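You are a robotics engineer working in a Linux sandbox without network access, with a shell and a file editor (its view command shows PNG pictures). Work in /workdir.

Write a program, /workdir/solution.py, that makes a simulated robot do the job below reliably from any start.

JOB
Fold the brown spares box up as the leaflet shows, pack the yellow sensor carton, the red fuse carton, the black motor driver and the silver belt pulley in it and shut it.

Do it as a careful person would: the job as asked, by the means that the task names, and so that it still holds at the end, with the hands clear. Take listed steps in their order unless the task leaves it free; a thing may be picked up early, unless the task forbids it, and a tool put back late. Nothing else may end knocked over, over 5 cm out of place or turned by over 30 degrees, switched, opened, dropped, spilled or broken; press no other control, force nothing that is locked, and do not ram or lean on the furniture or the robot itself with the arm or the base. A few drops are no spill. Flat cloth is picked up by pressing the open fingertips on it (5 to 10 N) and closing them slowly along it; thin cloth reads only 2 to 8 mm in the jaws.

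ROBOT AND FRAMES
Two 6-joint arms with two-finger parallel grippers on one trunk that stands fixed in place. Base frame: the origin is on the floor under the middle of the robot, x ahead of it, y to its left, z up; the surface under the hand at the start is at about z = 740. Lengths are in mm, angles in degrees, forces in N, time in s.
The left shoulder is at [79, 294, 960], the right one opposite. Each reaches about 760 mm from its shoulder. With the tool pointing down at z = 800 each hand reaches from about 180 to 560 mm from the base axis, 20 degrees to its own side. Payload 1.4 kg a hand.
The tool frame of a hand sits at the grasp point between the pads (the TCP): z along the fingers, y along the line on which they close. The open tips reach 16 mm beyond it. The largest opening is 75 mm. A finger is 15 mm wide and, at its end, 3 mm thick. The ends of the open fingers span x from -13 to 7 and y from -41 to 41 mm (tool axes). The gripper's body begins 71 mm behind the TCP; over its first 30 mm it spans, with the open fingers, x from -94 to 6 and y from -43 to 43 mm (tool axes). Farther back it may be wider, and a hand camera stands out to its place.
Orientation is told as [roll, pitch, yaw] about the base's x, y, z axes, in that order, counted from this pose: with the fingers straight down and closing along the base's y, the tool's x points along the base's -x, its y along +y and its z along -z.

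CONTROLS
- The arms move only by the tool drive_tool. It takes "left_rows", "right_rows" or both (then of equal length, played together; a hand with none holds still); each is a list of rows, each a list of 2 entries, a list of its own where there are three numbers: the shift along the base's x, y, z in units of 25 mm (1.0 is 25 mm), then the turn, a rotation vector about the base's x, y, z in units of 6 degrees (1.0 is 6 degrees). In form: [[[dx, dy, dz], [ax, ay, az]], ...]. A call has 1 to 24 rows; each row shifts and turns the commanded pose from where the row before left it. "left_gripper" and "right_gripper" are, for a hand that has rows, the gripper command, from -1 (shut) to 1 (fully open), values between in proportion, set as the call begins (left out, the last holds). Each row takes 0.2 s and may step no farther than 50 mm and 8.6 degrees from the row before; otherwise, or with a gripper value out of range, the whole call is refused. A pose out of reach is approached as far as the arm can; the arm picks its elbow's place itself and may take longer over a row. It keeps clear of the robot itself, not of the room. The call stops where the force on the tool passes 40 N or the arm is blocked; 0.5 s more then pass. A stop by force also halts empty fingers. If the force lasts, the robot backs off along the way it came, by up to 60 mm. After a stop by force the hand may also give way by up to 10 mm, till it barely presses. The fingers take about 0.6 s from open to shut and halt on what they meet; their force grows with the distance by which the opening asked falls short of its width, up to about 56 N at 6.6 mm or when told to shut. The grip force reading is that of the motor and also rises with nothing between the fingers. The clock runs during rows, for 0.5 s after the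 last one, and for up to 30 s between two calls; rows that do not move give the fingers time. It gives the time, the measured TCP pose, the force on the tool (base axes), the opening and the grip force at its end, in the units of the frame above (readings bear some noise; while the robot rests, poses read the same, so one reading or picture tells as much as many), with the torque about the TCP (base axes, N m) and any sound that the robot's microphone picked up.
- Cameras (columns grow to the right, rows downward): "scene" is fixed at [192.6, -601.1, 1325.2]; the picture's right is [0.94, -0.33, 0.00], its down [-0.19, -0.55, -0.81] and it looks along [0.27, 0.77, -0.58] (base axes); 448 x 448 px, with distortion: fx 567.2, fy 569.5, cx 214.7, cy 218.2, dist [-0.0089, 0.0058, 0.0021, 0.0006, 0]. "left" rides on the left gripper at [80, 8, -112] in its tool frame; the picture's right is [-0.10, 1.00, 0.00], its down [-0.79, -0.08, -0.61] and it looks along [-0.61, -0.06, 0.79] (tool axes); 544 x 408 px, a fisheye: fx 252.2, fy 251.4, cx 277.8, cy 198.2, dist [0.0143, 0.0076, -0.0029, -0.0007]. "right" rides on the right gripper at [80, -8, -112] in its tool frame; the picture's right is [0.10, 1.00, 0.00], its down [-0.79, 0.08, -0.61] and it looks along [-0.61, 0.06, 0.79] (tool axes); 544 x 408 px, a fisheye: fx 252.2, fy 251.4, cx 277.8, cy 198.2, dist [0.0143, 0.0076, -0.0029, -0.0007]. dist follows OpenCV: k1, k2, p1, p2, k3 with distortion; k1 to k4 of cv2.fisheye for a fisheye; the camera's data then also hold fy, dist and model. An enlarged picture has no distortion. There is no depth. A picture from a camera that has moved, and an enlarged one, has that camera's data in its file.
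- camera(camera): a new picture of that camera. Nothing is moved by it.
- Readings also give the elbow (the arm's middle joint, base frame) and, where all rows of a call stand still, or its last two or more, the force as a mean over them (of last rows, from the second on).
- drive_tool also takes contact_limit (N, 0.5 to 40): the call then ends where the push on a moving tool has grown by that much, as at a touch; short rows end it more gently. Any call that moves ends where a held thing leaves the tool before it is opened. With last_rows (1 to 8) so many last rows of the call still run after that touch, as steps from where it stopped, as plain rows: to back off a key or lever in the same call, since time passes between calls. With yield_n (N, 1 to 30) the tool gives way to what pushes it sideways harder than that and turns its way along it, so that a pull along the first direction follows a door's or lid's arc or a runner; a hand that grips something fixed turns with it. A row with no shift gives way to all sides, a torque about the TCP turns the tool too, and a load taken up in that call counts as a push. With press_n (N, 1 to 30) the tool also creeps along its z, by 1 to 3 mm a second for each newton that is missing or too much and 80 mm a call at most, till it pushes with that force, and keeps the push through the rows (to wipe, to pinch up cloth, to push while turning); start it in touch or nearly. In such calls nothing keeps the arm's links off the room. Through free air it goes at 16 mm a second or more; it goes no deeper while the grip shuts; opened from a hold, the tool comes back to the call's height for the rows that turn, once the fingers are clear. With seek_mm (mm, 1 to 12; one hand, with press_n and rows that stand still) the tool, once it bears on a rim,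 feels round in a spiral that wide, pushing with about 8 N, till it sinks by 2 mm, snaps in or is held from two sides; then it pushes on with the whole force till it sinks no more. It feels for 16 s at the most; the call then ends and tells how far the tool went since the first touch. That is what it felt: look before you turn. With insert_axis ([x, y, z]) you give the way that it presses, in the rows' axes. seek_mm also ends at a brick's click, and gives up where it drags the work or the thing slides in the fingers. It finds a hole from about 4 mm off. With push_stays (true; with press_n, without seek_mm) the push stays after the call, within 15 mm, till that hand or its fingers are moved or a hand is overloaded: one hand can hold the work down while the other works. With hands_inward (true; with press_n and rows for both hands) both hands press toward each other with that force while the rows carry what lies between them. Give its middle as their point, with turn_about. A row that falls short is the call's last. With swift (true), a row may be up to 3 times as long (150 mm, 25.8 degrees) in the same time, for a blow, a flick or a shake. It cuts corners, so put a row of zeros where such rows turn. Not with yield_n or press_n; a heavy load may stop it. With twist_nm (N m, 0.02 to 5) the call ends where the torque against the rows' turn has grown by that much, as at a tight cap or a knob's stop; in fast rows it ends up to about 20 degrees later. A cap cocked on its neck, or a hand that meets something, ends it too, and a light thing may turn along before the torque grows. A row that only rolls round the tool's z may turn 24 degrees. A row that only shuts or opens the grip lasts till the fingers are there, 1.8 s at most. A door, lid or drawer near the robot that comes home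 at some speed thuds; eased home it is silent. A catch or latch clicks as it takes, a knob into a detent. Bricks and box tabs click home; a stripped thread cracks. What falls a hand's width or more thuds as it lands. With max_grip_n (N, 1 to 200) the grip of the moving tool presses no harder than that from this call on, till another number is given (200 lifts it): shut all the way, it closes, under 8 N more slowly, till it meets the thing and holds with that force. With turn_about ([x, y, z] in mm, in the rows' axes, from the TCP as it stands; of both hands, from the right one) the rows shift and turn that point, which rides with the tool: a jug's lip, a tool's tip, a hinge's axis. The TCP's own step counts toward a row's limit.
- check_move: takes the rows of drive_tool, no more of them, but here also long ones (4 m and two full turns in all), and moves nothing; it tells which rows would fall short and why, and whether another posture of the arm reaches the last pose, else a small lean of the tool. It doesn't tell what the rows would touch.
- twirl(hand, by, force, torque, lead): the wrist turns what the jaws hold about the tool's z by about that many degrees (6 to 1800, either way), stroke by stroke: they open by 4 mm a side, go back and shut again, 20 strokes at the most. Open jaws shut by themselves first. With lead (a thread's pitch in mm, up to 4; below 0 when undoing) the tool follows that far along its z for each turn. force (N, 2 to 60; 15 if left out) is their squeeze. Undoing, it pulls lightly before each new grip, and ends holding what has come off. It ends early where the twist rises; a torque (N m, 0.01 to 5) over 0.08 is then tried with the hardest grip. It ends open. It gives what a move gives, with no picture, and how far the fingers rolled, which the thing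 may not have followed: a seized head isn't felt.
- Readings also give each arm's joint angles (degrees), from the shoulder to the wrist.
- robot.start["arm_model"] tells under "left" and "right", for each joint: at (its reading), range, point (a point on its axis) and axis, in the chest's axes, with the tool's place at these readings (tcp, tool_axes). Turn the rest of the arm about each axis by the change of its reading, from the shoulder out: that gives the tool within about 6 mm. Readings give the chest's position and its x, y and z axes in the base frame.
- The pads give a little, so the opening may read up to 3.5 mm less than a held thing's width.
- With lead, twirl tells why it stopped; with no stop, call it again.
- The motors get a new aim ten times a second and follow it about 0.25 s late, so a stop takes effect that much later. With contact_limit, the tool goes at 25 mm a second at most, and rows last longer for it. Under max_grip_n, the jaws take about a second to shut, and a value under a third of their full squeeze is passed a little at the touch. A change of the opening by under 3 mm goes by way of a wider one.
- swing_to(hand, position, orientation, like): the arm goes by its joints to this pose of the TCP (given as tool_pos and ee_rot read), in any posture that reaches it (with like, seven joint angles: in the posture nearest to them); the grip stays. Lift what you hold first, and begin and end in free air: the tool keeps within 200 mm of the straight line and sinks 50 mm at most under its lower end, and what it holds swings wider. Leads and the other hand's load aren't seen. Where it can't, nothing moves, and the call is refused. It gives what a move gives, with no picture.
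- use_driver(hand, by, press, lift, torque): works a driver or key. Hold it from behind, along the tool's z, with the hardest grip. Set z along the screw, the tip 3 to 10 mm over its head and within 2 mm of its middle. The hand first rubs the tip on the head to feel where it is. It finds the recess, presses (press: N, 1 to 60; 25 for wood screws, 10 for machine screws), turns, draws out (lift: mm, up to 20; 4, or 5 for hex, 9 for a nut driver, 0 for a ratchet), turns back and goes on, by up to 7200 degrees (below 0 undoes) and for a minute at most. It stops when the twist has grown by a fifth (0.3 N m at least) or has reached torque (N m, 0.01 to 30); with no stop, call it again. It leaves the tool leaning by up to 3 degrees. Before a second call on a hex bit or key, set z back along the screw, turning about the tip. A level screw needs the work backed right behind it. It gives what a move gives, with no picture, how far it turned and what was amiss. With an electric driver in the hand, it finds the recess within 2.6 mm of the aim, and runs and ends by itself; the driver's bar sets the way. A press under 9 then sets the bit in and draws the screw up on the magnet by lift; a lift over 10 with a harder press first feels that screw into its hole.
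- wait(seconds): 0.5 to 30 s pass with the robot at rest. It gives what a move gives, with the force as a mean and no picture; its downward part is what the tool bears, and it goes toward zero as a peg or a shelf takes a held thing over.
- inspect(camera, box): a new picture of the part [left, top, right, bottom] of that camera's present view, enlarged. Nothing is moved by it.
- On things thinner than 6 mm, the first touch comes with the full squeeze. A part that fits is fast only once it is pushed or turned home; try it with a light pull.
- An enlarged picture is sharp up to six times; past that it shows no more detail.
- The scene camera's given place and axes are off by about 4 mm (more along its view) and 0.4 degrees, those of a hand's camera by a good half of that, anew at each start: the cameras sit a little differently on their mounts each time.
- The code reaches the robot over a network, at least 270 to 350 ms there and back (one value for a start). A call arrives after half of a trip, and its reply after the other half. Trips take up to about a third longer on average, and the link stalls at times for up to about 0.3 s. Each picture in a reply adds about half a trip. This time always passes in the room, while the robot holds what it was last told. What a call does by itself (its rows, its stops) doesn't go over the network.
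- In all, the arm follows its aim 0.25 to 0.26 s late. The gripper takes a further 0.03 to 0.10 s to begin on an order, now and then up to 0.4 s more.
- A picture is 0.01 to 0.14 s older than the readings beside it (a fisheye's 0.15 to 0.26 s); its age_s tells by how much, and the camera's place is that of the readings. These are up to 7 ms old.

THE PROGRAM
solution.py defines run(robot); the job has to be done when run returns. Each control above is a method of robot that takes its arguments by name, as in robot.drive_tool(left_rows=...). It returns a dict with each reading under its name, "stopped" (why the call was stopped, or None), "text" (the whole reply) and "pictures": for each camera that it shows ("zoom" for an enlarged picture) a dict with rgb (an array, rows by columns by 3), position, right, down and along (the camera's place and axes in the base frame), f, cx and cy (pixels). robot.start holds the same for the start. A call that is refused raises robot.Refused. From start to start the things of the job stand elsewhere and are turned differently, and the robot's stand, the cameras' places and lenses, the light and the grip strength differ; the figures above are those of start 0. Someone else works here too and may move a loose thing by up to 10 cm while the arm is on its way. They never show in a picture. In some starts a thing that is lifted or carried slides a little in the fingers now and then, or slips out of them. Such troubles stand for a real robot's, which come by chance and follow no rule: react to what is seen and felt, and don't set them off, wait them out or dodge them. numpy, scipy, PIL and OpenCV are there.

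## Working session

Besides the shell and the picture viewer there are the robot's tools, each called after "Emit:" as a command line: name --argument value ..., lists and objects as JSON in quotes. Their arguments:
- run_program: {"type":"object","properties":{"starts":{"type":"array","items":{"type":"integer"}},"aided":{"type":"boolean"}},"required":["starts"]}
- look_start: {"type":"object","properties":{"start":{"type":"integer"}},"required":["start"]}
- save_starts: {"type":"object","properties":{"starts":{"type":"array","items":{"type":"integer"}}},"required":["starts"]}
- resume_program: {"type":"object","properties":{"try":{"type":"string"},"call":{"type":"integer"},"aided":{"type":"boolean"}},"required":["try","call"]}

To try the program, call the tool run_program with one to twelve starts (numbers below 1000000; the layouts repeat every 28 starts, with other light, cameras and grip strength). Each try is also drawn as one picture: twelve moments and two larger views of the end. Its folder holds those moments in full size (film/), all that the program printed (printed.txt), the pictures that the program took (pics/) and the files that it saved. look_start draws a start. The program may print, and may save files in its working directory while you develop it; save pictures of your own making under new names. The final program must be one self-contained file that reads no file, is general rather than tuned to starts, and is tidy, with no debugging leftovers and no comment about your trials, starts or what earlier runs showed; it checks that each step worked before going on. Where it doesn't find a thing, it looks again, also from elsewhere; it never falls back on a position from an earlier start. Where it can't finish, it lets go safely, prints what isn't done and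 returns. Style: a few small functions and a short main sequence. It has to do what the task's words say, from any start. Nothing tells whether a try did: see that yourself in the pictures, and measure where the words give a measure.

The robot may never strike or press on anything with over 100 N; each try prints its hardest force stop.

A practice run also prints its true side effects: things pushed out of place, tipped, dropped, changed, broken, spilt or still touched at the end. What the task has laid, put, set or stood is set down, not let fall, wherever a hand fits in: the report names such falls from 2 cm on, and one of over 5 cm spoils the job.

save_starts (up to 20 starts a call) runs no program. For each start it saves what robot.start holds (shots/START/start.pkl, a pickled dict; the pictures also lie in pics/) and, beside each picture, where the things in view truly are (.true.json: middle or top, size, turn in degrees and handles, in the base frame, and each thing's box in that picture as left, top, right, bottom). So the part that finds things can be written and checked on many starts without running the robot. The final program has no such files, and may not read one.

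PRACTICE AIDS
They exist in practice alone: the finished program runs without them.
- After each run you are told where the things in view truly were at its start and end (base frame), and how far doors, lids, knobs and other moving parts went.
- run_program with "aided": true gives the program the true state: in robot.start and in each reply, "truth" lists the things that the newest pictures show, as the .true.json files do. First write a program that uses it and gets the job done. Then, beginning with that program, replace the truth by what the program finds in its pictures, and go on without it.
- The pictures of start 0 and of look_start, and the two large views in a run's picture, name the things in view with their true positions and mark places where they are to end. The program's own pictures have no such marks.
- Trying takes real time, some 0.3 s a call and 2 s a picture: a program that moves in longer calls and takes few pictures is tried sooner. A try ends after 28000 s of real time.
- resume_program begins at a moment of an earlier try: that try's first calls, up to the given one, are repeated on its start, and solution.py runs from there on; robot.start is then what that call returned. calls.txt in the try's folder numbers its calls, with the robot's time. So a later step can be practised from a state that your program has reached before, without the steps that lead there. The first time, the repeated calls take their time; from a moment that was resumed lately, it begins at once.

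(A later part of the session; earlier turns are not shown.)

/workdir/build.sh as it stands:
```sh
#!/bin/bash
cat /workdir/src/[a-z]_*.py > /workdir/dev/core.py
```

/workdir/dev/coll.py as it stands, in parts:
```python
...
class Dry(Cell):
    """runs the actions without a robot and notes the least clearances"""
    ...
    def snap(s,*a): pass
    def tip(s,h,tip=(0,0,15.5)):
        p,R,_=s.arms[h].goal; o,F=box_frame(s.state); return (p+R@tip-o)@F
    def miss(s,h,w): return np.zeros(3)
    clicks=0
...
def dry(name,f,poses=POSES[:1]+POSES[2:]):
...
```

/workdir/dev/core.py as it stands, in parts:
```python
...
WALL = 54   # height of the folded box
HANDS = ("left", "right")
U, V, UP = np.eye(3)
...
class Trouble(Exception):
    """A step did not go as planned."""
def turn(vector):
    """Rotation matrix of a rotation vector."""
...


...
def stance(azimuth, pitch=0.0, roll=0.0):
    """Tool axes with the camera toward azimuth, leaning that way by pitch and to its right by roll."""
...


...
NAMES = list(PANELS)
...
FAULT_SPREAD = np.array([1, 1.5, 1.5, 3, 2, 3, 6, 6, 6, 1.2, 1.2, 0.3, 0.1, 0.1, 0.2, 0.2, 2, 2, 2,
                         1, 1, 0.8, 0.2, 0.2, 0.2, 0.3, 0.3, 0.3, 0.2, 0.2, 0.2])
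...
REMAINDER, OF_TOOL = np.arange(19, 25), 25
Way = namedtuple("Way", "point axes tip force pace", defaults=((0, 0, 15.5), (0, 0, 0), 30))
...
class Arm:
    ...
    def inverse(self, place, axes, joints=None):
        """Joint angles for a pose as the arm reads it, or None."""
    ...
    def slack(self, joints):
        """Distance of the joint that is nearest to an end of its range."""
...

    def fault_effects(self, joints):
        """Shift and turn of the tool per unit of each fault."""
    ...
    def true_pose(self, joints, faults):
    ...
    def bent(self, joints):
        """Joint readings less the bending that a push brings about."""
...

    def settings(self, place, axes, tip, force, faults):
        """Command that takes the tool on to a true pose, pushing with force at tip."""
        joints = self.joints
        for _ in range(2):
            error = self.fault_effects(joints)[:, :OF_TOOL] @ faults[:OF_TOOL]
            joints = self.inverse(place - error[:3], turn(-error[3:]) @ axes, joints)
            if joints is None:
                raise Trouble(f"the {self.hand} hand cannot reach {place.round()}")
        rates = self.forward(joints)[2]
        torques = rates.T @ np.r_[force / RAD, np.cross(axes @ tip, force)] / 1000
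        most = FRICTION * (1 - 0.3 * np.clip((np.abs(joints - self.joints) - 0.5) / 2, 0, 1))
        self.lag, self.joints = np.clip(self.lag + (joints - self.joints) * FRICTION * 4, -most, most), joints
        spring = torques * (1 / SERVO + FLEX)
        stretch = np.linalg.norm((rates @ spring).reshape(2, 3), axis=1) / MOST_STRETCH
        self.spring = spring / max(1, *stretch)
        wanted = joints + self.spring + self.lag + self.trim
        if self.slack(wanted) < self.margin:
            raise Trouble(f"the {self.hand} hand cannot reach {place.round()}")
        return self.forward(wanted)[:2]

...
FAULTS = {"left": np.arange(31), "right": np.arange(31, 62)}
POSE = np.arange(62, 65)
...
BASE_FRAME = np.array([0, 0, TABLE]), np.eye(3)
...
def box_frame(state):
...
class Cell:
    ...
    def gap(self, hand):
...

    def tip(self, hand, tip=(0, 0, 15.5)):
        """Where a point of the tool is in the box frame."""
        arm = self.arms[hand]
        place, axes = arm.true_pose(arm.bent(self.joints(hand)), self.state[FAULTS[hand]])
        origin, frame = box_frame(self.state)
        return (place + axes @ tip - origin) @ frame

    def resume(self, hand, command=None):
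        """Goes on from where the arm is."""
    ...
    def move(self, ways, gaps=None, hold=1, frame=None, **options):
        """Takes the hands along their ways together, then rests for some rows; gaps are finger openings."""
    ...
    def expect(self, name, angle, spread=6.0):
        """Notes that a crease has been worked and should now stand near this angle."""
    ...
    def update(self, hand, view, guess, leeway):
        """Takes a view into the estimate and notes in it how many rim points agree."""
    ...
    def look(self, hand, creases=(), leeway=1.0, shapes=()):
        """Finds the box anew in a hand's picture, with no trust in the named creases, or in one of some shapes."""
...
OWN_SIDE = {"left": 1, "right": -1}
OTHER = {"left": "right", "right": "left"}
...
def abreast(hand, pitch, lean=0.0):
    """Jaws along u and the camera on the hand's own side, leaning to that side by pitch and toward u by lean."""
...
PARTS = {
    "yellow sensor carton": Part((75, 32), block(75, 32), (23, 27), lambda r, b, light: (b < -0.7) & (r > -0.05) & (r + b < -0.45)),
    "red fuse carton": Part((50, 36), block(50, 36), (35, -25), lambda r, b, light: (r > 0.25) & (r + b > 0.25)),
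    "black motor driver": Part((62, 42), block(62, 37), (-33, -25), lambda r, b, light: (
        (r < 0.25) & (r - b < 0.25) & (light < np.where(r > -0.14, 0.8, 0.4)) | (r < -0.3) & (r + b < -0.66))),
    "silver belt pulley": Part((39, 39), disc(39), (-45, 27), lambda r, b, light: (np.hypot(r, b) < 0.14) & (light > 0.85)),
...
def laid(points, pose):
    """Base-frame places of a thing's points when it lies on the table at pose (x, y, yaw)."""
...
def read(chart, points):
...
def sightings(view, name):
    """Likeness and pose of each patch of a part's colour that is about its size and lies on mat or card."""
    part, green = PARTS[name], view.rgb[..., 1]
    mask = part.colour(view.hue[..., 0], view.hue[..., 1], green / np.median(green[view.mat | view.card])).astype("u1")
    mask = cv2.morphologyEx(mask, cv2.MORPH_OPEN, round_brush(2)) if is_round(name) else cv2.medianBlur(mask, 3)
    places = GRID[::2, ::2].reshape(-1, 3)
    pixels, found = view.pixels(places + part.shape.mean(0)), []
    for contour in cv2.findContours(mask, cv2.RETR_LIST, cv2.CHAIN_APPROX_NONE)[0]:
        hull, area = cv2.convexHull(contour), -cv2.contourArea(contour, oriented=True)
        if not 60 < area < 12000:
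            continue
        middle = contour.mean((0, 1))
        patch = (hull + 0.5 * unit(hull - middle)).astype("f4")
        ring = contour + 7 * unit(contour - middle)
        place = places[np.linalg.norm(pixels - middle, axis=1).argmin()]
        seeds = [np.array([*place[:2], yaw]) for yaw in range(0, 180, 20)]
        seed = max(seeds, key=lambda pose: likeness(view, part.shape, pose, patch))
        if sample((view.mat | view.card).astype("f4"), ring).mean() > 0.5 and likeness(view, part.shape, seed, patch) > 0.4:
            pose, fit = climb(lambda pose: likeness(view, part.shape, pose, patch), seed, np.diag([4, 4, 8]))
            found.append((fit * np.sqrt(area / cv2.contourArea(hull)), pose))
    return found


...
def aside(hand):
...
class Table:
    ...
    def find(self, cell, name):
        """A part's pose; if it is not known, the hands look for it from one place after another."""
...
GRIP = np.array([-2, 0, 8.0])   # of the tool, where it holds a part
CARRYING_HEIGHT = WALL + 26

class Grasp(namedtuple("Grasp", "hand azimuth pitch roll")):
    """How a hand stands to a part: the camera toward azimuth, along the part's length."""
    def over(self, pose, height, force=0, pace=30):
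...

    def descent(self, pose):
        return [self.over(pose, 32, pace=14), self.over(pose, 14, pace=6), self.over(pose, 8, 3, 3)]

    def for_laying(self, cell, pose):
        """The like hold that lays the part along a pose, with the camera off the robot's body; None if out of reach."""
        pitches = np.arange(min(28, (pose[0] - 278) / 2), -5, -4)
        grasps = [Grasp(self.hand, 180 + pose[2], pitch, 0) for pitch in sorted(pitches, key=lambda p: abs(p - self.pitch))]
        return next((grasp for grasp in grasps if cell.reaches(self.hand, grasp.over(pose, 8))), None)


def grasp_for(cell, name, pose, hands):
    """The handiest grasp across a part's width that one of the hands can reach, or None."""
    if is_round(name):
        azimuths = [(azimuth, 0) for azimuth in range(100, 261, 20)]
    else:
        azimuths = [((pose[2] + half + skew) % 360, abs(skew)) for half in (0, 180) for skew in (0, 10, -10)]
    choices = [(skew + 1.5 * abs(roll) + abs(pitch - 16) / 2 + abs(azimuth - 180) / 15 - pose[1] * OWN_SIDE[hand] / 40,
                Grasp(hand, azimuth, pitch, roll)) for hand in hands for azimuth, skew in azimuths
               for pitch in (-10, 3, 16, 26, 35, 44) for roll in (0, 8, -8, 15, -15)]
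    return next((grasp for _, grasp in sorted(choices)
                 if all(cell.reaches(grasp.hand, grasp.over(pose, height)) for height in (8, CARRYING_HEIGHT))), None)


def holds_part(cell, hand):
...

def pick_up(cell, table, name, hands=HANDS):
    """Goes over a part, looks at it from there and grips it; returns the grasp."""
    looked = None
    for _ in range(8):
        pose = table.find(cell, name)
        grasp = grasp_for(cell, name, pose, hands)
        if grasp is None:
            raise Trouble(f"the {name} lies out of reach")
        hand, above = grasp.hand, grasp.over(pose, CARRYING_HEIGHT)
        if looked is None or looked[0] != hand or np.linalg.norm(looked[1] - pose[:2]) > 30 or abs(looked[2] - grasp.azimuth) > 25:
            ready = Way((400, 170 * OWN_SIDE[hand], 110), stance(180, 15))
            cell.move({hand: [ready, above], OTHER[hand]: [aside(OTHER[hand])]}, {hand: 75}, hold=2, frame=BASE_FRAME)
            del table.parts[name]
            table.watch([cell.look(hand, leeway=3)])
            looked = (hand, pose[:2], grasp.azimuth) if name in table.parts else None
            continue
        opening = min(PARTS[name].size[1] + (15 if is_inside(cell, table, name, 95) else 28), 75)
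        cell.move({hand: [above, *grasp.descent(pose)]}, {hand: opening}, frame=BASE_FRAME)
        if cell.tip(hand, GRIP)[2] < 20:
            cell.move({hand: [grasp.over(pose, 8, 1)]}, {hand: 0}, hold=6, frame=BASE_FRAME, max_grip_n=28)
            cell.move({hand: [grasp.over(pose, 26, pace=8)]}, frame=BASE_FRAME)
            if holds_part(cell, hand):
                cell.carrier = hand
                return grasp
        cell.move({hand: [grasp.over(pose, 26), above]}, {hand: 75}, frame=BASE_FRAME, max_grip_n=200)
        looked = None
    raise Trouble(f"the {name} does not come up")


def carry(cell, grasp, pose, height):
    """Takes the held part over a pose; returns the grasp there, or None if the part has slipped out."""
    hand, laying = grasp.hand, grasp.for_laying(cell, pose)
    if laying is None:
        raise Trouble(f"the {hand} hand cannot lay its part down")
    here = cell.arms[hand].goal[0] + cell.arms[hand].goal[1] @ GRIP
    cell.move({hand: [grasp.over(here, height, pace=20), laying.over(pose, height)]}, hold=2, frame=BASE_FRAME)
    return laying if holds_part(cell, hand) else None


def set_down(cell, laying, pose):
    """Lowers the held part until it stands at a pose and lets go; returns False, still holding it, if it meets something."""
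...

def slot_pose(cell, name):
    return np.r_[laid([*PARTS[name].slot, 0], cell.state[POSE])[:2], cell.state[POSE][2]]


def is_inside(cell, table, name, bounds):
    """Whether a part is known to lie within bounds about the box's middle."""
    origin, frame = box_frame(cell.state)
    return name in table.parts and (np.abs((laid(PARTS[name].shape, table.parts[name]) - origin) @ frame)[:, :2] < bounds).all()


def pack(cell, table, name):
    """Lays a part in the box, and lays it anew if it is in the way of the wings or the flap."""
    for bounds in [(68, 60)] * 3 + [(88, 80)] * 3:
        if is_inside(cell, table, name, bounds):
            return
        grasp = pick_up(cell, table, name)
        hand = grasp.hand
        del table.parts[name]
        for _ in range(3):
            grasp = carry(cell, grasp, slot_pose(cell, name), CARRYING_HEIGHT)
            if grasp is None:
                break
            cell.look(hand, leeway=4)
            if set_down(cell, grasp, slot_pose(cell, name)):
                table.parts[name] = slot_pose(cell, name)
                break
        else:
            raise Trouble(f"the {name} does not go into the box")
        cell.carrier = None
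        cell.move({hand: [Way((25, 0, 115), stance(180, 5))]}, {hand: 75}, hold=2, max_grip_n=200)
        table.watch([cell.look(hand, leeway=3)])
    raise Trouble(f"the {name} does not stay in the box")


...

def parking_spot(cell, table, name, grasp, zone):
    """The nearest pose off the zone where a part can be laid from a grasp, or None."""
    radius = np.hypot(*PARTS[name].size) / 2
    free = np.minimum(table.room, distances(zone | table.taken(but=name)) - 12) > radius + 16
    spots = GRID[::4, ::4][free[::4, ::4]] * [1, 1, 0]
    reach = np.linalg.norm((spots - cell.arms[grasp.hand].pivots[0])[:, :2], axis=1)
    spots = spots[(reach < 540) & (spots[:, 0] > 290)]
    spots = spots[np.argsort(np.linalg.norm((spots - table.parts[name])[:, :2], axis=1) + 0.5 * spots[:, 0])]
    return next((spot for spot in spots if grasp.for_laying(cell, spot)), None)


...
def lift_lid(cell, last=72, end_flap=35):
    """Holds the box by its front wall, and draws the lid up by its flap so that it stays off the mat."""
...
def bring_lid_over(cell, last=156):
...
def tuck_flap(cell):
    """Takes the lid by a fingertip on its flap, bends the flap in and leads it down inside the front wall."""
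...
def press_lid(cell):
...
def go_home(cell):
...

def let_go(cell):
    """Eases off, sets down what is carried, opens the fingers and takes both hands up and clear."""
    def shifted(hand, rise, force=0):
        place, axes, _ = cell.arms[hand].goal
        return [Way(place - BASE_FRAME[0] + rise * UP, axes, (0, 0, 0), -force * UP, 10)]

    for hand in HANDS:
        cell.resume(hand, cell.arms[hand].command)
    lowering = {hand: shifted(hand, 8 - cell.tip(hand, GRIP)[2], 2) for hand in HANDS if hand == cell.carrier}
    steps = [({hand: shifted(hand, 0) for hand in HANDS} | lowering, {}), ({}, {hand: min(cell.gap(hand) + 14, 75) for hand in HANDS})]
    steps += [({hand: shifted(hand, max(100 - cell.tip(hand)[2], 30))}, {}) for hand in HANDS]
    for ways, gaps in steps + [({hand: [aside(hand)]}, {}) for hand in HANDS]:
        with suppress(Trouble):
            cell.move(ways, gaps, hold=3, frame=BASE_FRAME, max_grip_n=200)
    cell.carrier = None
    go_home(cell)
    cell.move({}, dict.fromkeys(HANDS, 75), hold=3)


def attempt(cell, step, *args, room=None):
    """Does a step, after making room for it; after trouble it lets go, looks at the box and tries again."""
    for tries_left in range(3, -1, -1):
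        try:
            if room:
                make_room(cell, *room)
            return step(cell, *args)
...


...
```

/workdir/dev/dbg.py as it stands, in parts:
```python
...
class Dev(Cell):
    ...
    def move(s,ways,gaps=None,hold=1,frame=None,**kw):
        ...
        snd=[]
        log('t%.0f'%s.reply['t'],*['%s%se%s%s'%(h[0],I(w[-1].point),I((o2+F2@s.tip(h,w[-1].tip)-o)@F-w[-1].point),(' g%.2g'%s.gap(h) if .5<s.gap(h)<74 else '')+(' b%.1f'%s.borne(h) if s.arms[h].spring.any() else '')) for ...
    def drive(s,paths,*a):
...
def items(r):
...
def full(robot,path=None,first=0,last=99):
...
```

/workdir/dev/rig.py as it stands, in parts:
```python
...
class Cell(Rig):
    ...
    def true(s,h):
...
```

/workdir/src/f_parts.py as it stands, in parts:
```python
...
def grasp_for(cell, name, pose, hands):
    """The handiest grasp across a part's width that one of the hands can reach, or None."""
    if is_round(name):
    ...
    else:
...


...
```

```bash
cd /workdir; cp -r src bak/src_087; python - <<'E'
def sub(p,a,b):
    s=open(p).read(); assert s.count(a)==1,(p,a,s.count(a)); open(p,'w').write(s.replace(a,b))
sub('src/c_arm.py','''    def settings(self, place, axes, tip, force, faults):
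        """Command that takes the tool on to a true pose, pushing with force at tip."""
        joints = self.joints
        for _ in range(2):
            error = self.fault_effects(joints)[:, :OF_TOOL] @ faults[:OF_TOOL]
            joints = self.inverse(place - error[:3], turn(-error[3:]) @ axes, joints)
            if joints is None:
                raise Trouble(f"the {self.hand} hand cannot reach {place.round()}")
''','''    def true_inverse(self, place, axes, faults, joints):
        """Joint readings, near to these, at which the tool truly has a pose; or None."""
        for _ in range(2):
            if joints is not None:
                error = self.fault_effects(joints)[:, :OF_TOOL] @ faults[:OF_TOOL]
                joints = self.inverse(place - error[:3], turn(-error[3:]) @ axes, joints)
        return joints

    def settings(self, place, axes, tip, force, faults):
        """Command that takes the tool on to a true pose, pushing with force at tip."""
        joints = self.true_inverse(place, axes, faults, self.joints)
        if joints is None:
            raise Trouble(f"the {self.hand} hand cannot reach {place.round()}")
''')
sub('src/d_cell.py','''    def tip(self, hand, tip=(0, 0, 15.5)):
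        """Where a point of the tool is in the box frame."""
        arm = self.arms[hand]
        place, axes = arm.true_pose(arm.bent(self.joints(hand)), self.state[FAULTS[hand]])
        origin, frame = box_frame(self.state)
''','''    def tip(self, hand, tip=(0, 0, 15.5), frame=None):
        """Where a point of the tool is, in the box frame unless another is given."""
        arm = self.arms[hand]
        place, axes = arm.true_pose(arm.bent(self.joints(hand)), self.state[FAULTS[hand]])
        origin, frame = frame or box_frame(self.state)
''')
sub('src/d_cell.py','''        arm = self.arms[hand]
        return arm.slack(arm.inverse(BASE_FRAME[0] + way.point - way.axes @ way.tip, way.axes)) > 7

    def miss(self, hand, way):
        return way.point - self.tip(hand, way.tip)
''','''        arm, place = self.arms[hand], BASE_FRAME[0] + way.point - way.axes @ way.tip
        return arm.slack(arm.true_inverse(place, way.axes, self.state[FAULTS[hand]], arm.inverse(place, way.axes))) > 5

    def miss(self, hand, way, frame=None):
        return way.point - self.tip(hand, way.tip, frame)
''')
p='src/f_parts.py'; s=open(p).read()
s=s.replace('if not 60 < area < 12000:','if not 60 < area < 18000:')
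s=s.replace('CARRYING_HEIGHT = WALL + 26','CARRYING_HEIGHT = WALL + 34')
a=s.index('    def descent(self, pose):'); b=s.index('def grasp_for')
s=s[:a]+'''    def descent(self, pose):
        return [self.over(pose, 32, pace=14), self.over(pose, 14, pace=6), self.over(pose, 8, 3, 3)]

    def reaches(self, cell, pose):
        return all(cell.reaches(self.hand, self.over(pose, height)) for height in (CARRYING_HEIGHT, 8))

    def for_laying(self, cell, pose):
        """The like hold that lays the part along a pose, with the camera off the robot's body; None if out of reach."""
        pitches = np.arange(min(28, (pose[0] - 278) / 2), -5, -4)
        grasps = [Grasp(self.hand, 180 + pose[2], pitch, 0) for pitch in sorted(pitches, key=lambda p: abs(p - self.pitch))]
        return next((grasp for grasp in grasps if grasp.reaches(cell, pose)), None)


'''+s[b:]
s=s.replace('''    return next((grasp for _, grasp in sorted(choices)
                 if all(cell.reaches(grasp.hand, grasp.over(pose, height)) for height in (8, CARRYING_HEIGHT))), None)
''','''    return next((grasp for _, grasp in sorted(choices) if grasp.reaches(cell, pose)), None)
''')
a=s.index('def pick_up'); b=s.index('def carry')
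s=s[:a]+'''def go_over(cell, table, name, hands):
    """Takes a hand over a part, and follows it till it is seen to lie under the hand; returns the grasp for it."""
    hand = seen_from = None
    for _ in range(7):
        pose = table.find(cell, name)
        grasp = grasp_for(cell, name, pose, hands)
        if grasp is None:
            raise Trouble(f"the {name} lies out of reach")
        if grasp.hand == hand and np.abs(np.r_[pose[:2], grasp.azimuth] - seen_from).max() < 25:
            return grasp
        ready = Way((400, 170 * OWN_SIDE[grasp.hand], 110), stance(180, 15))
        ways = {grasp.hand: [ready, grasp.over(pose, CARRYING_HEIGHT)], OTHER[grasp.hand]: [aside(OTHER[grasp.hand])]}
        cell.move(ways, {grasp.hand: 75}, hold=2, frame=BASE_FRAME)
        del table.parts[name]
        table.watch([cell.look(grasp.hand, leeway=3)])
        hand, seen_from = grasp.hand if name in table.parts else None, np.r_[pose[:2], grasp.azimuth]
    raise Trouble(f"the {name} is not found under the hand")


def pick_up(cell, table, name, hands=HANDS):
    """Takes a last look at a part from close by, grips it and lifts it a little; returns the grasp."""
    for _ in range(4):
        grasp = go_over(cell, table, name, hands)
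        hand, first = grasp.hand, table.parts[name]
        opening = min(PARTS[name].size[1] + (15 if is_inside(cell, table, name, 95) else 28), 75)
        close_by = grasp.over(first, 44, pace=12)
        cell.move({hand: [grasp.over(first, CARRYING_HEIGHT), close_by]}, {hand: opening}, hold=2, frame=BASE_FRAME)
        table.watch([cell.look(hand, leeway=3)])
        pose = table.parts[name] + cell.miss(hand, close_by, BASE_FRAME) * [0.75, 0.75, 0]
        if np.linalg.norm((pose - first)[:2]) < 30:
            cell.move({hand: [grasp.over(pose, 40, pace=6), *grasp.descent(pose)]}, frame=BASE_FRAME)
        if cell.tip(hand, GRIP)[2] < 20:
            cell.move({hand: [grasp.over(pose, 8, 1)]}, {hand: 0}, hold=6, frame=BASE_FRAME, max_grip_n=28)
            cell.move({hand: [grasp.over(pose, 32, pace=8)]}, frame=BASE_FRAME)
            if holds_part(cell, hand):
                cell.carrier = hand
                return grasp
        cell.move({hand: [grasp.over(first, 44), grasp.over(first, CARRYING_HEIGHT)]}, {hand: opening}, frame=BASE_FRAME, max_grip_n=200)
    raise Trouble(f"the {name} does not come up")


'''+s[b:]
a=s.index('def slot_pose'); b=s.index('def is_inside')
s=s[:a]+'''def slot_pose(cell, name, spread):
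    """Where a part goes in the box, if it is to lie farther from the others by spread."""
    slot = PARTS[name].slot + np.sign(PARTS[name].slot) * spread
    return np.r_[laid([*slot, 0], cell.state[POSE])[:2], cell.state[POSE][2]]


'''+s[b:]
a=s.index('def pack('); b=s.index('def parking_spot')
s=s[:a]+'''def look_in(cell, table, hand):
    cell.move({hand: [Way((5, 0, 100), stance(180, 18))]}, {hand: 75}, hold=2, max_grip_n=200)
    table.watch([cell.look(hand, leeway=3)])


def pack(cell, table, name):
    """Lays a part in the box, and lays it anew if it is in the way of the wings or the flap."""
    for bounds in [(69, 60)] * 3 + [(88, 80)] * 3:
        if is_inside(cell, table, name, bounds):
            return
        grasp = pick_up(cell, table, name)
        hand = grasp.hand
        del table.parts[name]
        for spread in 0, 5, 10:
            grasp = carry(cell, grasp, slot_pose(cell, name, spread), CARRYING_HEIGHT)
            if grasp is None:
                break
            cell.look(hand, leeway=4)
            if set_down(cell, grasp, slot_pose(cell, name, spread)):
                table.parts[name] = slot_pose(cell, name, spread)
                break
        else:
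            raise Trouble(f"the {name} does not go into the box")
        cell.carrier = None
        look_in(cell, table, hand)
    raise Trouble(f"the {name} does not stay in the box")


def check_packing(cell, table):
    cell.move({"right": [aside("right")]}, frame=BASE_FRAME)
    look_in(cell, table, "left")
    for name in PARTS:
        pack(cell, table, name)


'''+s[b:]
open(p,'w').write(s)
p='src/h_main.py'; s=open(p).read()
a=s.index('def let_go'); b=s.index('def attempt')
s=s[:a]+'''def nudge(cell, hand, shifts, force=0):
    """Moves a hand slowly by the first of some shifts that it can make."""
    for shift in shifts:
        place, axes, _ = cell.arms[hand].goal
        with suppress(Trouble):
            return cell.move({hand: [Way(place - BASE_FRAME[0] + shift, axes, (0, 0, 0), -force * UP, 10)]}, hold=2, frame=BASE_FRAME)


def let_go(cell):
    """Eases off, sets down what is carried, opens the fingers and takes both hands up and clear."""
    for hand in HANDS:
        cell.resume(hand, cell.arms[hand].command)
        nudge(cell, hand, [np.zeros(3)])
    if cell.carrier:
        nudge(cell, cell.carrier, [(8 - cell.tip(cell.carrier, GRIP)[2]) * UP], force=2)
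    cell.carrier = None
    with suppress(Trouble):
        cell.move({}, {hand: min(cell.gap(hand) + 14, 75) for hand in HANDS}, hold=3, max_grip_n=200)
    for hand in HANDS:
        rise = max(100 - cell.tip(hand)[2], 30)
        nudge(cell, hand, [rise * UP, -rise * cell.arms[hand].goal[1][:, 2]])
    for hand in HANDS:
        with suppress(Trouble):
            cell.move({hand: [aside(hand)]}, frame=BASE_FRAME)
    go_home(cell)
    cell.move({}, dict.fromkeys(HANDS, 75), hold=3)


'''+s[b:]
open(p,'w').write(s)
E
./build.sh
sed -i 's/def tip(s,h,tip=(0,0,15.5)):/def tip(s,h,tip=(0,0,15.5),frame=None):/; s/p,R,_=s.arms\[h\].goal; o,F=box_frame(s.state); return/p,R,_=s.arms[h].goal; o,F=frame or box_frame(s.state); return/; s/def miss(s,h,w):/def miss(s,h,w,frame=None):/' dev/coll.py
cat > tmp/t9.py <<'E'
import sys,time,json,glob; sys.path.insert(0,'dev')
from coll import *
import core
rng=np.random.default_rng(0)
core.holds_part=lambda c,h: True
class T(Table):
    def __init__(s,name,pose): s.true={name:pose}; s.parts=dict(s.true)
    def watch(s,v): s.parts.update({k:p+np.r_[rng.normal(0,3,2),rng.normal(0,2)] for k,p in s.true.items()})
P=[]
for n in range(14):
    seen={}
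    for f in glob.glob(f'shots/{n}/pics/*.true.json'):
        for x in json.load(open(f))['things']: seen[x['name']]=x
    P+=[(k,np.r_[np.array(x['centre'][:2])-[9,0],x['yaw']]) for k,x in seen.items() if k in PARTS]
print(np.array([p for _,p in P]).min(0),np.array([p for _,p in P]).max(0))
for name,p in P+[(n,p+np.r_[rng.uniform(-70,40),rng.uniform(-70,70),40]) for n,p in P[::2]]:
    c=Dry((rng.uniform(365,400),rng.uniform(15,100),rng.uniform(-5,5))); t=T(name,p); t0=time.time()
    for h in HANDS: c.state[FAULTS[h]]+=rng.normal(0,1,31)*FAULT_SPREAD*.5
    try:
        g=pick_up(c,t,name); l=carry(c,g,slot_pose(c,name,0),CARRYING_HEIGHT); set_down(c,l,slot_pose(c,name,0)); look_in(c,t,g.hand)
        N=np.array(c.notes)
        if N[:,0].min()<10 or N[:,1].min()<10 or N[:,2].min()<1 or g.pitch-l.pitch>16: print(name[:3],p.round(),g.hand,np.round(g[1:]),round(l.pitch),N[:,:3].min(0).round(),round(time.time()-t0,1))
    except Trouble as e: print(name[:3],p.round(),c.state[POSE].round(),len(c.notes),e)
E
time python tmp/t9.py
```

```text
[ 323. -315. -177.] [622. 397. 180.]
bla [ 535.  -33. -169.] [368.  57.   2.] 5 the right hand cannot reach [539. -31. 816.]
bla [ 598. -100.  -81.] [365.  56.  -3.] 6 the right hand cannot reach [600. -97. 835.]
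sil [591. -18.  37.] right [180  35   0] 22 [46.  8. 10.] 0.9
sil [ 555.   50. -166.] left [180  26   0] 22 [172.   8.  26.] 0.4
sil [ 485. -179.   97.] right [180  16   0] 17 [50.  6. 38.] 0.3
sil [ 581.   90. -145.] left [180  26   0] 26 [172.   6.  18.] 0.4
sil [ 574.   93. -177.] left [180  26   0] 28 [176.   8.  22.] 0.4
yel [296. 445. -12.] left [168.  16.   0.] 16 [182.   7.  35.] 0.3
real	0m40.998s
user	0m40.975s
sys	0m0.028s
```

```bash
cd /workdir; sed -i 's/    except Trouble as e: print(name\[:3\],p.round(),c.state\[POSE\].round(),len(c.notes),e)/    except Trouble as e:\n        import traceback; print(name[:3],p.round(),c.state[POSE].round(),len(c.notes),e,[f.name for f in traceback.extract_tb(e.__traceback__)],c.arms["right"].joints.round(),c.arms["right"].limits.T.round(),grasp_for(c,name,t.parts[name],HANDS))/' tmp/t9.py; python tmp/t9.py | grep cannot
```

```text
bla [ 535.  -33. -169.] [368.  57.   2.] 5 the right hand cannot reach [539. -31. 816.] ['<module>', 'carry', 'move', 'commands', 'settings'] [30. 74. 30. 66. 94. 20.] [[-148.  -88.   33.  -88.    2. -118.]
bla [ 598. -100.  -81.] [365.  56.  -3.] 6 the right hand cannot reach [600. -97. 835.] ['<module>', 'carry', 'move', 'commands', 'settings'] [ 20.  70.  32.  66. 108. 102.] [[-148.  -88.   33.  -88.    2. -118.]
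```

```bash
cd /workdir; python - <<'E'
def sub(p,a,b):
    s=open(p).read(); assert s.count(a)==1,(p,a,s.count(a)); open(p,'w').write(s.replace(a,b))
sub('src/f_parts.py','''    return next((grasp for _, grasp in sorted(choices) if grasp.reaches(cell, pose)), None)
''','''    return next((grasp for spare in (18, 0) for _, grasp in sorted(choices) if grasp.reaches(cell, pose + spare * U)), None)
''')
sub('src/f_parts.py','"""The handiest grasp across a part\'s width that one of the hands can reach, or None."""','"""The handiest grasp across a part\'s width that one of the hands can reach, with some to spare if it can; or None."""')
E
./build.sh; python tmp/t9.py
```

```text
[ 323. -315. -177.] [622. 397. 180.]
bla [ 535.  -33. -169.] right [189.  26.   0.] 28 [99. -6. 33.] 0.3
sil [591. -18.  37.] right [200  35   0] 22 [81.  6. 19.] 0.9
sil [ 574.   93. -177.] left [180  26   0] 26 [163.   3.  25.] 0.4
```

```bash
cd /workdir; sed -i 's/(pose\[0\] - 278) \/ 2/(pose[0] - 288) \/ 2/' src/f_parts.py; ./build.sh; cat > tmp/t10.py <<'E'
import sys; sys.path.insert(0,'dev')
from coll import *
def all_(c):
    for n in NAMES:
        if n not in('floor','back wall','lid'): c.expect(n,90)
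    lift_lid(c); c.move({"right": [Way((0, -260, 200), abreast("right", 10))]}); c.expect('back wall',28); c.expect('lid',3); c.expect('flap',60); bring_lid_over(c); c.expect('back wall',90); c.expect('lid',64); tuck_flap(c); press_lid(c)
dry('lid',all_,[(407,45,0),(400,77,0),(382,90,0),(357,45,0)])
dry('lid',all_,[(400,13,0),(382,45,7),(382,45,-7),(364,13,0)])
dry('lid',all_,[(415,45,0),(395,70,5),(395,70,-5),(382,-10,0)])
E
python tmp/t10.py
```

```text
lid                     40@16(9,9) 102@0 13 |  41@16(9,9)  96@0 15 |  41@16(9,9)  78@0 17 |  41@16(9,9)  52@0 18
lid                     40@16(9,9)  95@0 12 |  41@16(9,9)  81@2  7 |  41@16(9,9)  45@0 18 |  41@16(9,9)  59@0 15
lid                     40@16(9,9) 108@0 12 |  41@16(9,9)  96@2 10 |  41@16(9,9)  67@0 16 |  40@16(9,9)  77@0 11
```

```bash
cd /workdir; cat > solution.py <<'E'
import sys; sys.path.insert(0,'/workdir/dev')
from dbg import *
def run(robot): full(robot)
E
cp solution.py dev/full_solution.py; sed -i 's/(o2+F2@s.tip(h,w\[-1\].tip)-o)@F/s.tip(h,w[-1].tip,frame)/' dev/dbg.py
```

```text
(no output)
```

Emit:
run_program --starts '[30,31]' --aided true

```text
start 30: the program ran to its end; ended at 1274 s after 575 calls; force stops 1, the hardest at 40 N; side effects: none; picture: runs/088_start30/film.png
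truly, at the start (base frame, mm): brown spares box middle [350.0, -41.0, 741.0], turned 153.0 degrees; yellow sensor carton middle [515.0, 234.0, 750.0], turned -26.0 degrees; brown spares box inside top [349.0, -43.0, 743.0], turned 153.0 degrees; red fuse carton middle [556.0, -49.0, 750.0], turned -132.0 degrees; black motor driver middle [563.0, -129.0, 749.0], turned 174.0 degrees; silver belt pulley middle [467.0, -233.0, 750.0], turned 10.0 degrees; brown spares box right front ear middle [298.0, 99.0, 741.0], turned to -0.0 degrees (shut 90.0, open 0.0); brown spares box right side middle [252.0, 8.0, 741.0], turned to -0.0 degrees (shut 90.0, open 0.0); brown spares box back wall middle [304.0, -133.0, 741.0], turned to -0.0 degrees (shut 90.0, open 0.0); brown spares box lid middle [261.0, -219.0, 741.0], turned to -0.0 degrees (shut 90.0, open 0.0); brown spares box front wall middle [396.0, 50.0, 741.0], turned to -0.0 degrees (shut 90.0, open 0.0); brown spares box wall top middle [409.0, 76.0, 741.0], turned to -0.0 degrees (shut 90.0, open 0.0); brown spares box left back ear middle [402.0, -181.0, 741.0], turned to 0.0 degrees (shut 90.0, open 0.0); brown spares box inner wall middle [422.0, 101.0, 741.0], turned to -0.0 degrees (shut 90.0, open 0.0); brown spares box left lid wing middle [348.0, -267.0, 741.0], turned to 0.0 degrees (shut 90.0, open 0.0); brown spares box right back ear middle [207.0, -83.0, 741.0], turned to 0.0 degrees (shut 90.0, open 0.0)
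truly, at the end (base frame, mm): brown spares box middle [397.0, 53.0, 741.0], turned -179.0 degrees; brown spares box wall top middle [395.0, 127.0, 793.0], turned to 80.7 degrees (shut 90.0, open 0.0); brown spares box front wall middle [395.0, 130.0, 767.0], turned to 89.5 degrees (shut 90.0, open 0.0); brown spares box back wall middle [398.0, -24.0, 767.0], turned to 87.9 degrees (shut 90.0, open 0.0); brown spares box lid flap middle [396.0, 118.0, 772.0], turned to 88.1 degrees (shut 90.0, open 0.0); brown spares box inner wall middle [396.0, 123.0, 768.0], turned to 98.4 degrees (shut 90.0, open 0.0); brown spares box right front ear middle [341.0, 126.0, 767.0], turned to 89.6 degrees (shut 90.0, open 0.0); brown spares box right back ear middle [342.0, -19.0, 767.0], turned to 93.6 degrees (shut 90.0, open 0.0); brown spares box lid middle [397.0, 46.0, 793.0], turned to 91.7 degrees (shut 90.0, open 0.0); brown spares box right lid wing middle [321.0, 48.0, 774.0], turned to 102.3 degrees (shut 90.0, open 0.0); brown spares box right side middle [312.0, 52.0, 767.0], turned to 89.7 degrees (shut 90.0, open 0.0); brown spares box left side middle [481.0, 54.0, 767.0], turned to 89.8 degrees (shut 90.0, open 0.0); leaflet middle [728.0, 36.0, 873.0], turned -86.0 degrees; yellow lead middle [410.0, -442.0, 743.0]; yellow plug middle [253.0, -441.0, 746.0], turned -90.0 degrees; yellow plug middle [567.0, -441.0, 746.0], turned -90.0 degrees
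truly, parts that move: brown spares box right front ear turns from 90 (shut) to 0 (open) degrees: -0 at the start, -75 to 144.7 on the way, 89.6 at the end; brown spares box right side turns from 90 (shut) to 0 (open) degrees: -0 at the start, -0 to 159.9 on the way, 89.7 at the end; brown spares box back wall turns from 90 (shut) to 0 (open) degrees: -0 at the start, -1.1 to 90.6 on the way, 87.9 at the end; brown spares box lid turns from 90 (shut) to 0 (open) degrees: -0 at the start, -0.1 to 92.3 on the way, 91.7 at the end; brown spares box front wall turns from 90 (shut) to 0 (open) degrees: -0 at the start, -4.4 to 90.5 on the way, 89.5 at the end; brown spares box wall top turns from 90 (shut) to 0 (open) degrees: -0 at the start, -0.2 to 98 on the way, 80.7 at the end; brown spares box left back ear turns from 90 (shut) to 0 (open) degrees: 0 at the start, -11.2 to 172 on the way, 93.7 at the end; brown spares box inner wall turns from 90 (shut) to 0 (open) degrees: -0 at the start, -2 to 112.3 on the way, 98.4 at the end

start 31: the program ran to its end; ended at 79 s after 53 calls; force stops 0; side effects: none; picture: runs/088_start31/film.png
truly, at the start (base frame, mm): brown spares box middle [372.0, 113.0, 741.0], turned 141.0 degrees; yellow sensor carton middle [584.0, 162.0, 750.0], turned 25.0 degrees; brown spares box inside top [371.0, 112.0, 743.0], turned 141.0 degrees; red fuse carton middle [583.0, -48.0, 750.0], turned 180.0 degrees; black motor driver middle [570.0, -255.0, 749.0], turned -167.0 degrees; silver belt pulley middle [564.0, 50.0, 750.0], turned -166.0 degrees; brown spares box left lid wing middle [322.0, -106.0, 741.0], turned to 0.0 degrees (shut 90.0, open 0.0); brown spares box right side middle [287.0,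 183.0, 741.0], turned to -0.0 degrees (shut 90.0, open 0.0); brown spares box lid middle [247.0, -41.0, 741.0], turned to -0.0 degrees (shut 90.0, open 0.0); brown spares box right back ear middle [223.0, 104.0, 741.0], turned to 0.0 degrees (shut 90.0, open 0.0); brown spares box back wall middle [308.0, 34.0, 741.0], turned to -0.0 degrees (shut 90.0, open 0.0); brown spares box left back ear middle [393.0, -35.0, 741.0], turned to 0.0 degrees (shut 90.0, open 0.0); brown spares box lid flap middle [188.0, -113.0, 741.0], turned to 0.0 degrees (shut 90.0, open 0.0); brown spares box right front ear middle [352.0, 262.0, 741.0], turned to -0.0 degrees (shut 90.0, open 0.0); brown spares box front wall middle [437.0, 193.0, 741.0], turned to -0.0 degrees (shut 90.0, open 0.0); brown spares box left side middle [458.0, 44.0, 741.0], turned to -0.0 degrees (shut 90.0, open 0.0)
truly, at the end (base frame, mm): brown spares box middle [372.0, 113.0, 741.0], turned 141.0 degrees; yellow sensor carton middle [584.0, 162.0, 750.0], turned 25.0 degrees; brown spares box inside top [371.0, 112.0, 743.0], turned 141.0 degrees; red fuse carton middle [583.0, -48.0, 750.0], turned 180.0 degrees; black motor driver middle [570.0, -255.0, 749.0], turned -167.0 degrees; silver belt pulley middle [564.0, 50.0, 750.0], turned -166.0 degrees; brown spares box left lid wing middle [322.0, -106.0, 741.0], turned to 0.0 degrees (shut 90.0, open 0.0); brown spares box right side middle [287.0, 183.0, 741.0], turned to -0.0 degrees (shut 90.0, open 0.0); brown spares box right front ear middle [352.0, 262.0, 741.0], turned to -0.0 degrees (shut 90.0, open 0.0); brown spares box lid middle [247.0, -41.0, 741.0], turned to -0.0 degrees (shut 90.0, open 0.0); brown spares box front wall middle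 [437.0, 193.0, 741.0], turned to -0.0 degrees (shut 90.0, open 0.0); brown spares box left back ear middle [393.0, -35.0, 741.0], turned to 0.0 degrees (shut 90.0, open 0.0); brown spares box right back ear middle [223.0, 104.0, 741.0], turned to 0.0 degrees (shut 90.0, open 0.0); brown spares box lid flap middle [188.0, -113.0, 741.0], turned to 0.0 degrees (shut 90.0, open 0.0); brown spares box wall top middle [455.0, 215.0, 741.0], turned to -0.0 degrees (shut 90.0, open 0.0); brown spares box back wall middle [308.0, 34.0, 741.0], turned to -0.0 degrees (shut 90.0, open 0.0)
truly, parts that move: brown spares box left lid wing turns from 90 (shut) to 0 (open) degrees: 0 at the start, 0 to 0 on the way, 0 at the end; brown spares box right side turns from 90 (shut) to 0 (open) degrees: -0 at the start, -0 to -0 on the way, -0 at the end; brown spares box lid turns from 90 (shut) to 0 (open) degrees: -0 at the start, -0 to -0 on the way, -0 at the end; brown spares box right back ear turns from 90 (shut) to 0 (open) degrees: 0 at the start, 0 to 0 on the way, 0 at the end; brown spares box back wall turns from 90 (shut) to 0 (open) degrees: -0 at the start, -0 to -0 on the way, -0 at the end; brown spares box left back ear turns from 90 (shut) to 0 (open) degrees: 0 at the start, 0 to 0 on the way, 0 at the end; brown spares box lid flap turns from 90 (shut) to 0 (open) degrees: 0 at the start, 0 to 0 on the way, 0 at the end; brown spares box right front ear turns from 90 (shut) to 0 (open) degrees: -0 at the start, -0 to -0 on the way, -0 at the end
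```

```bash
cd /workdir; ./sm 088
```

```text
088_start30: [0 t8] [1 t289] TROUBLE stopped in row 12 (right hand): the force on the tool passed its limit at 40 N (the readings are from after the stop); the; PRINT Trouble: stopped in row 12 (right hand): the force on the tool passed its limit at 40 N (the readings are from after the sto; [2 t423] [3 t517] [4 t640] click; [5 t710] PRINT Trouble: the near wing does not come up; [6 t914] [7 t973] [8 t1031] [9 t1079] [10 t1110] [11 t1149] [12 t1180] [13 t1188] t1274
088_start31: [0 t8] TROUBLE the left hand cannot reach [467. 234. 870.] []; PRINT Trouble: the left hand cannot reach [467. 234. 870.]; TROUBLE the left hand cannot reach [466. 237. 870.] []; PRINT Trouble: the left hand cannot reach [466. 237. 870.]; TROUBLE the left hand cannot reach [466. 237. 870.] []; PRINT Trouble: the left hand cannot reach [466. 237. 870.]; TROUBLE the left hand cannot reach [466. 237. 870.] []; PRINT Trouble: the left hand cannot reach [466. 237. 870.]; GAVE UP the left hand cannot reach [466. 237. 870.]; t79
```

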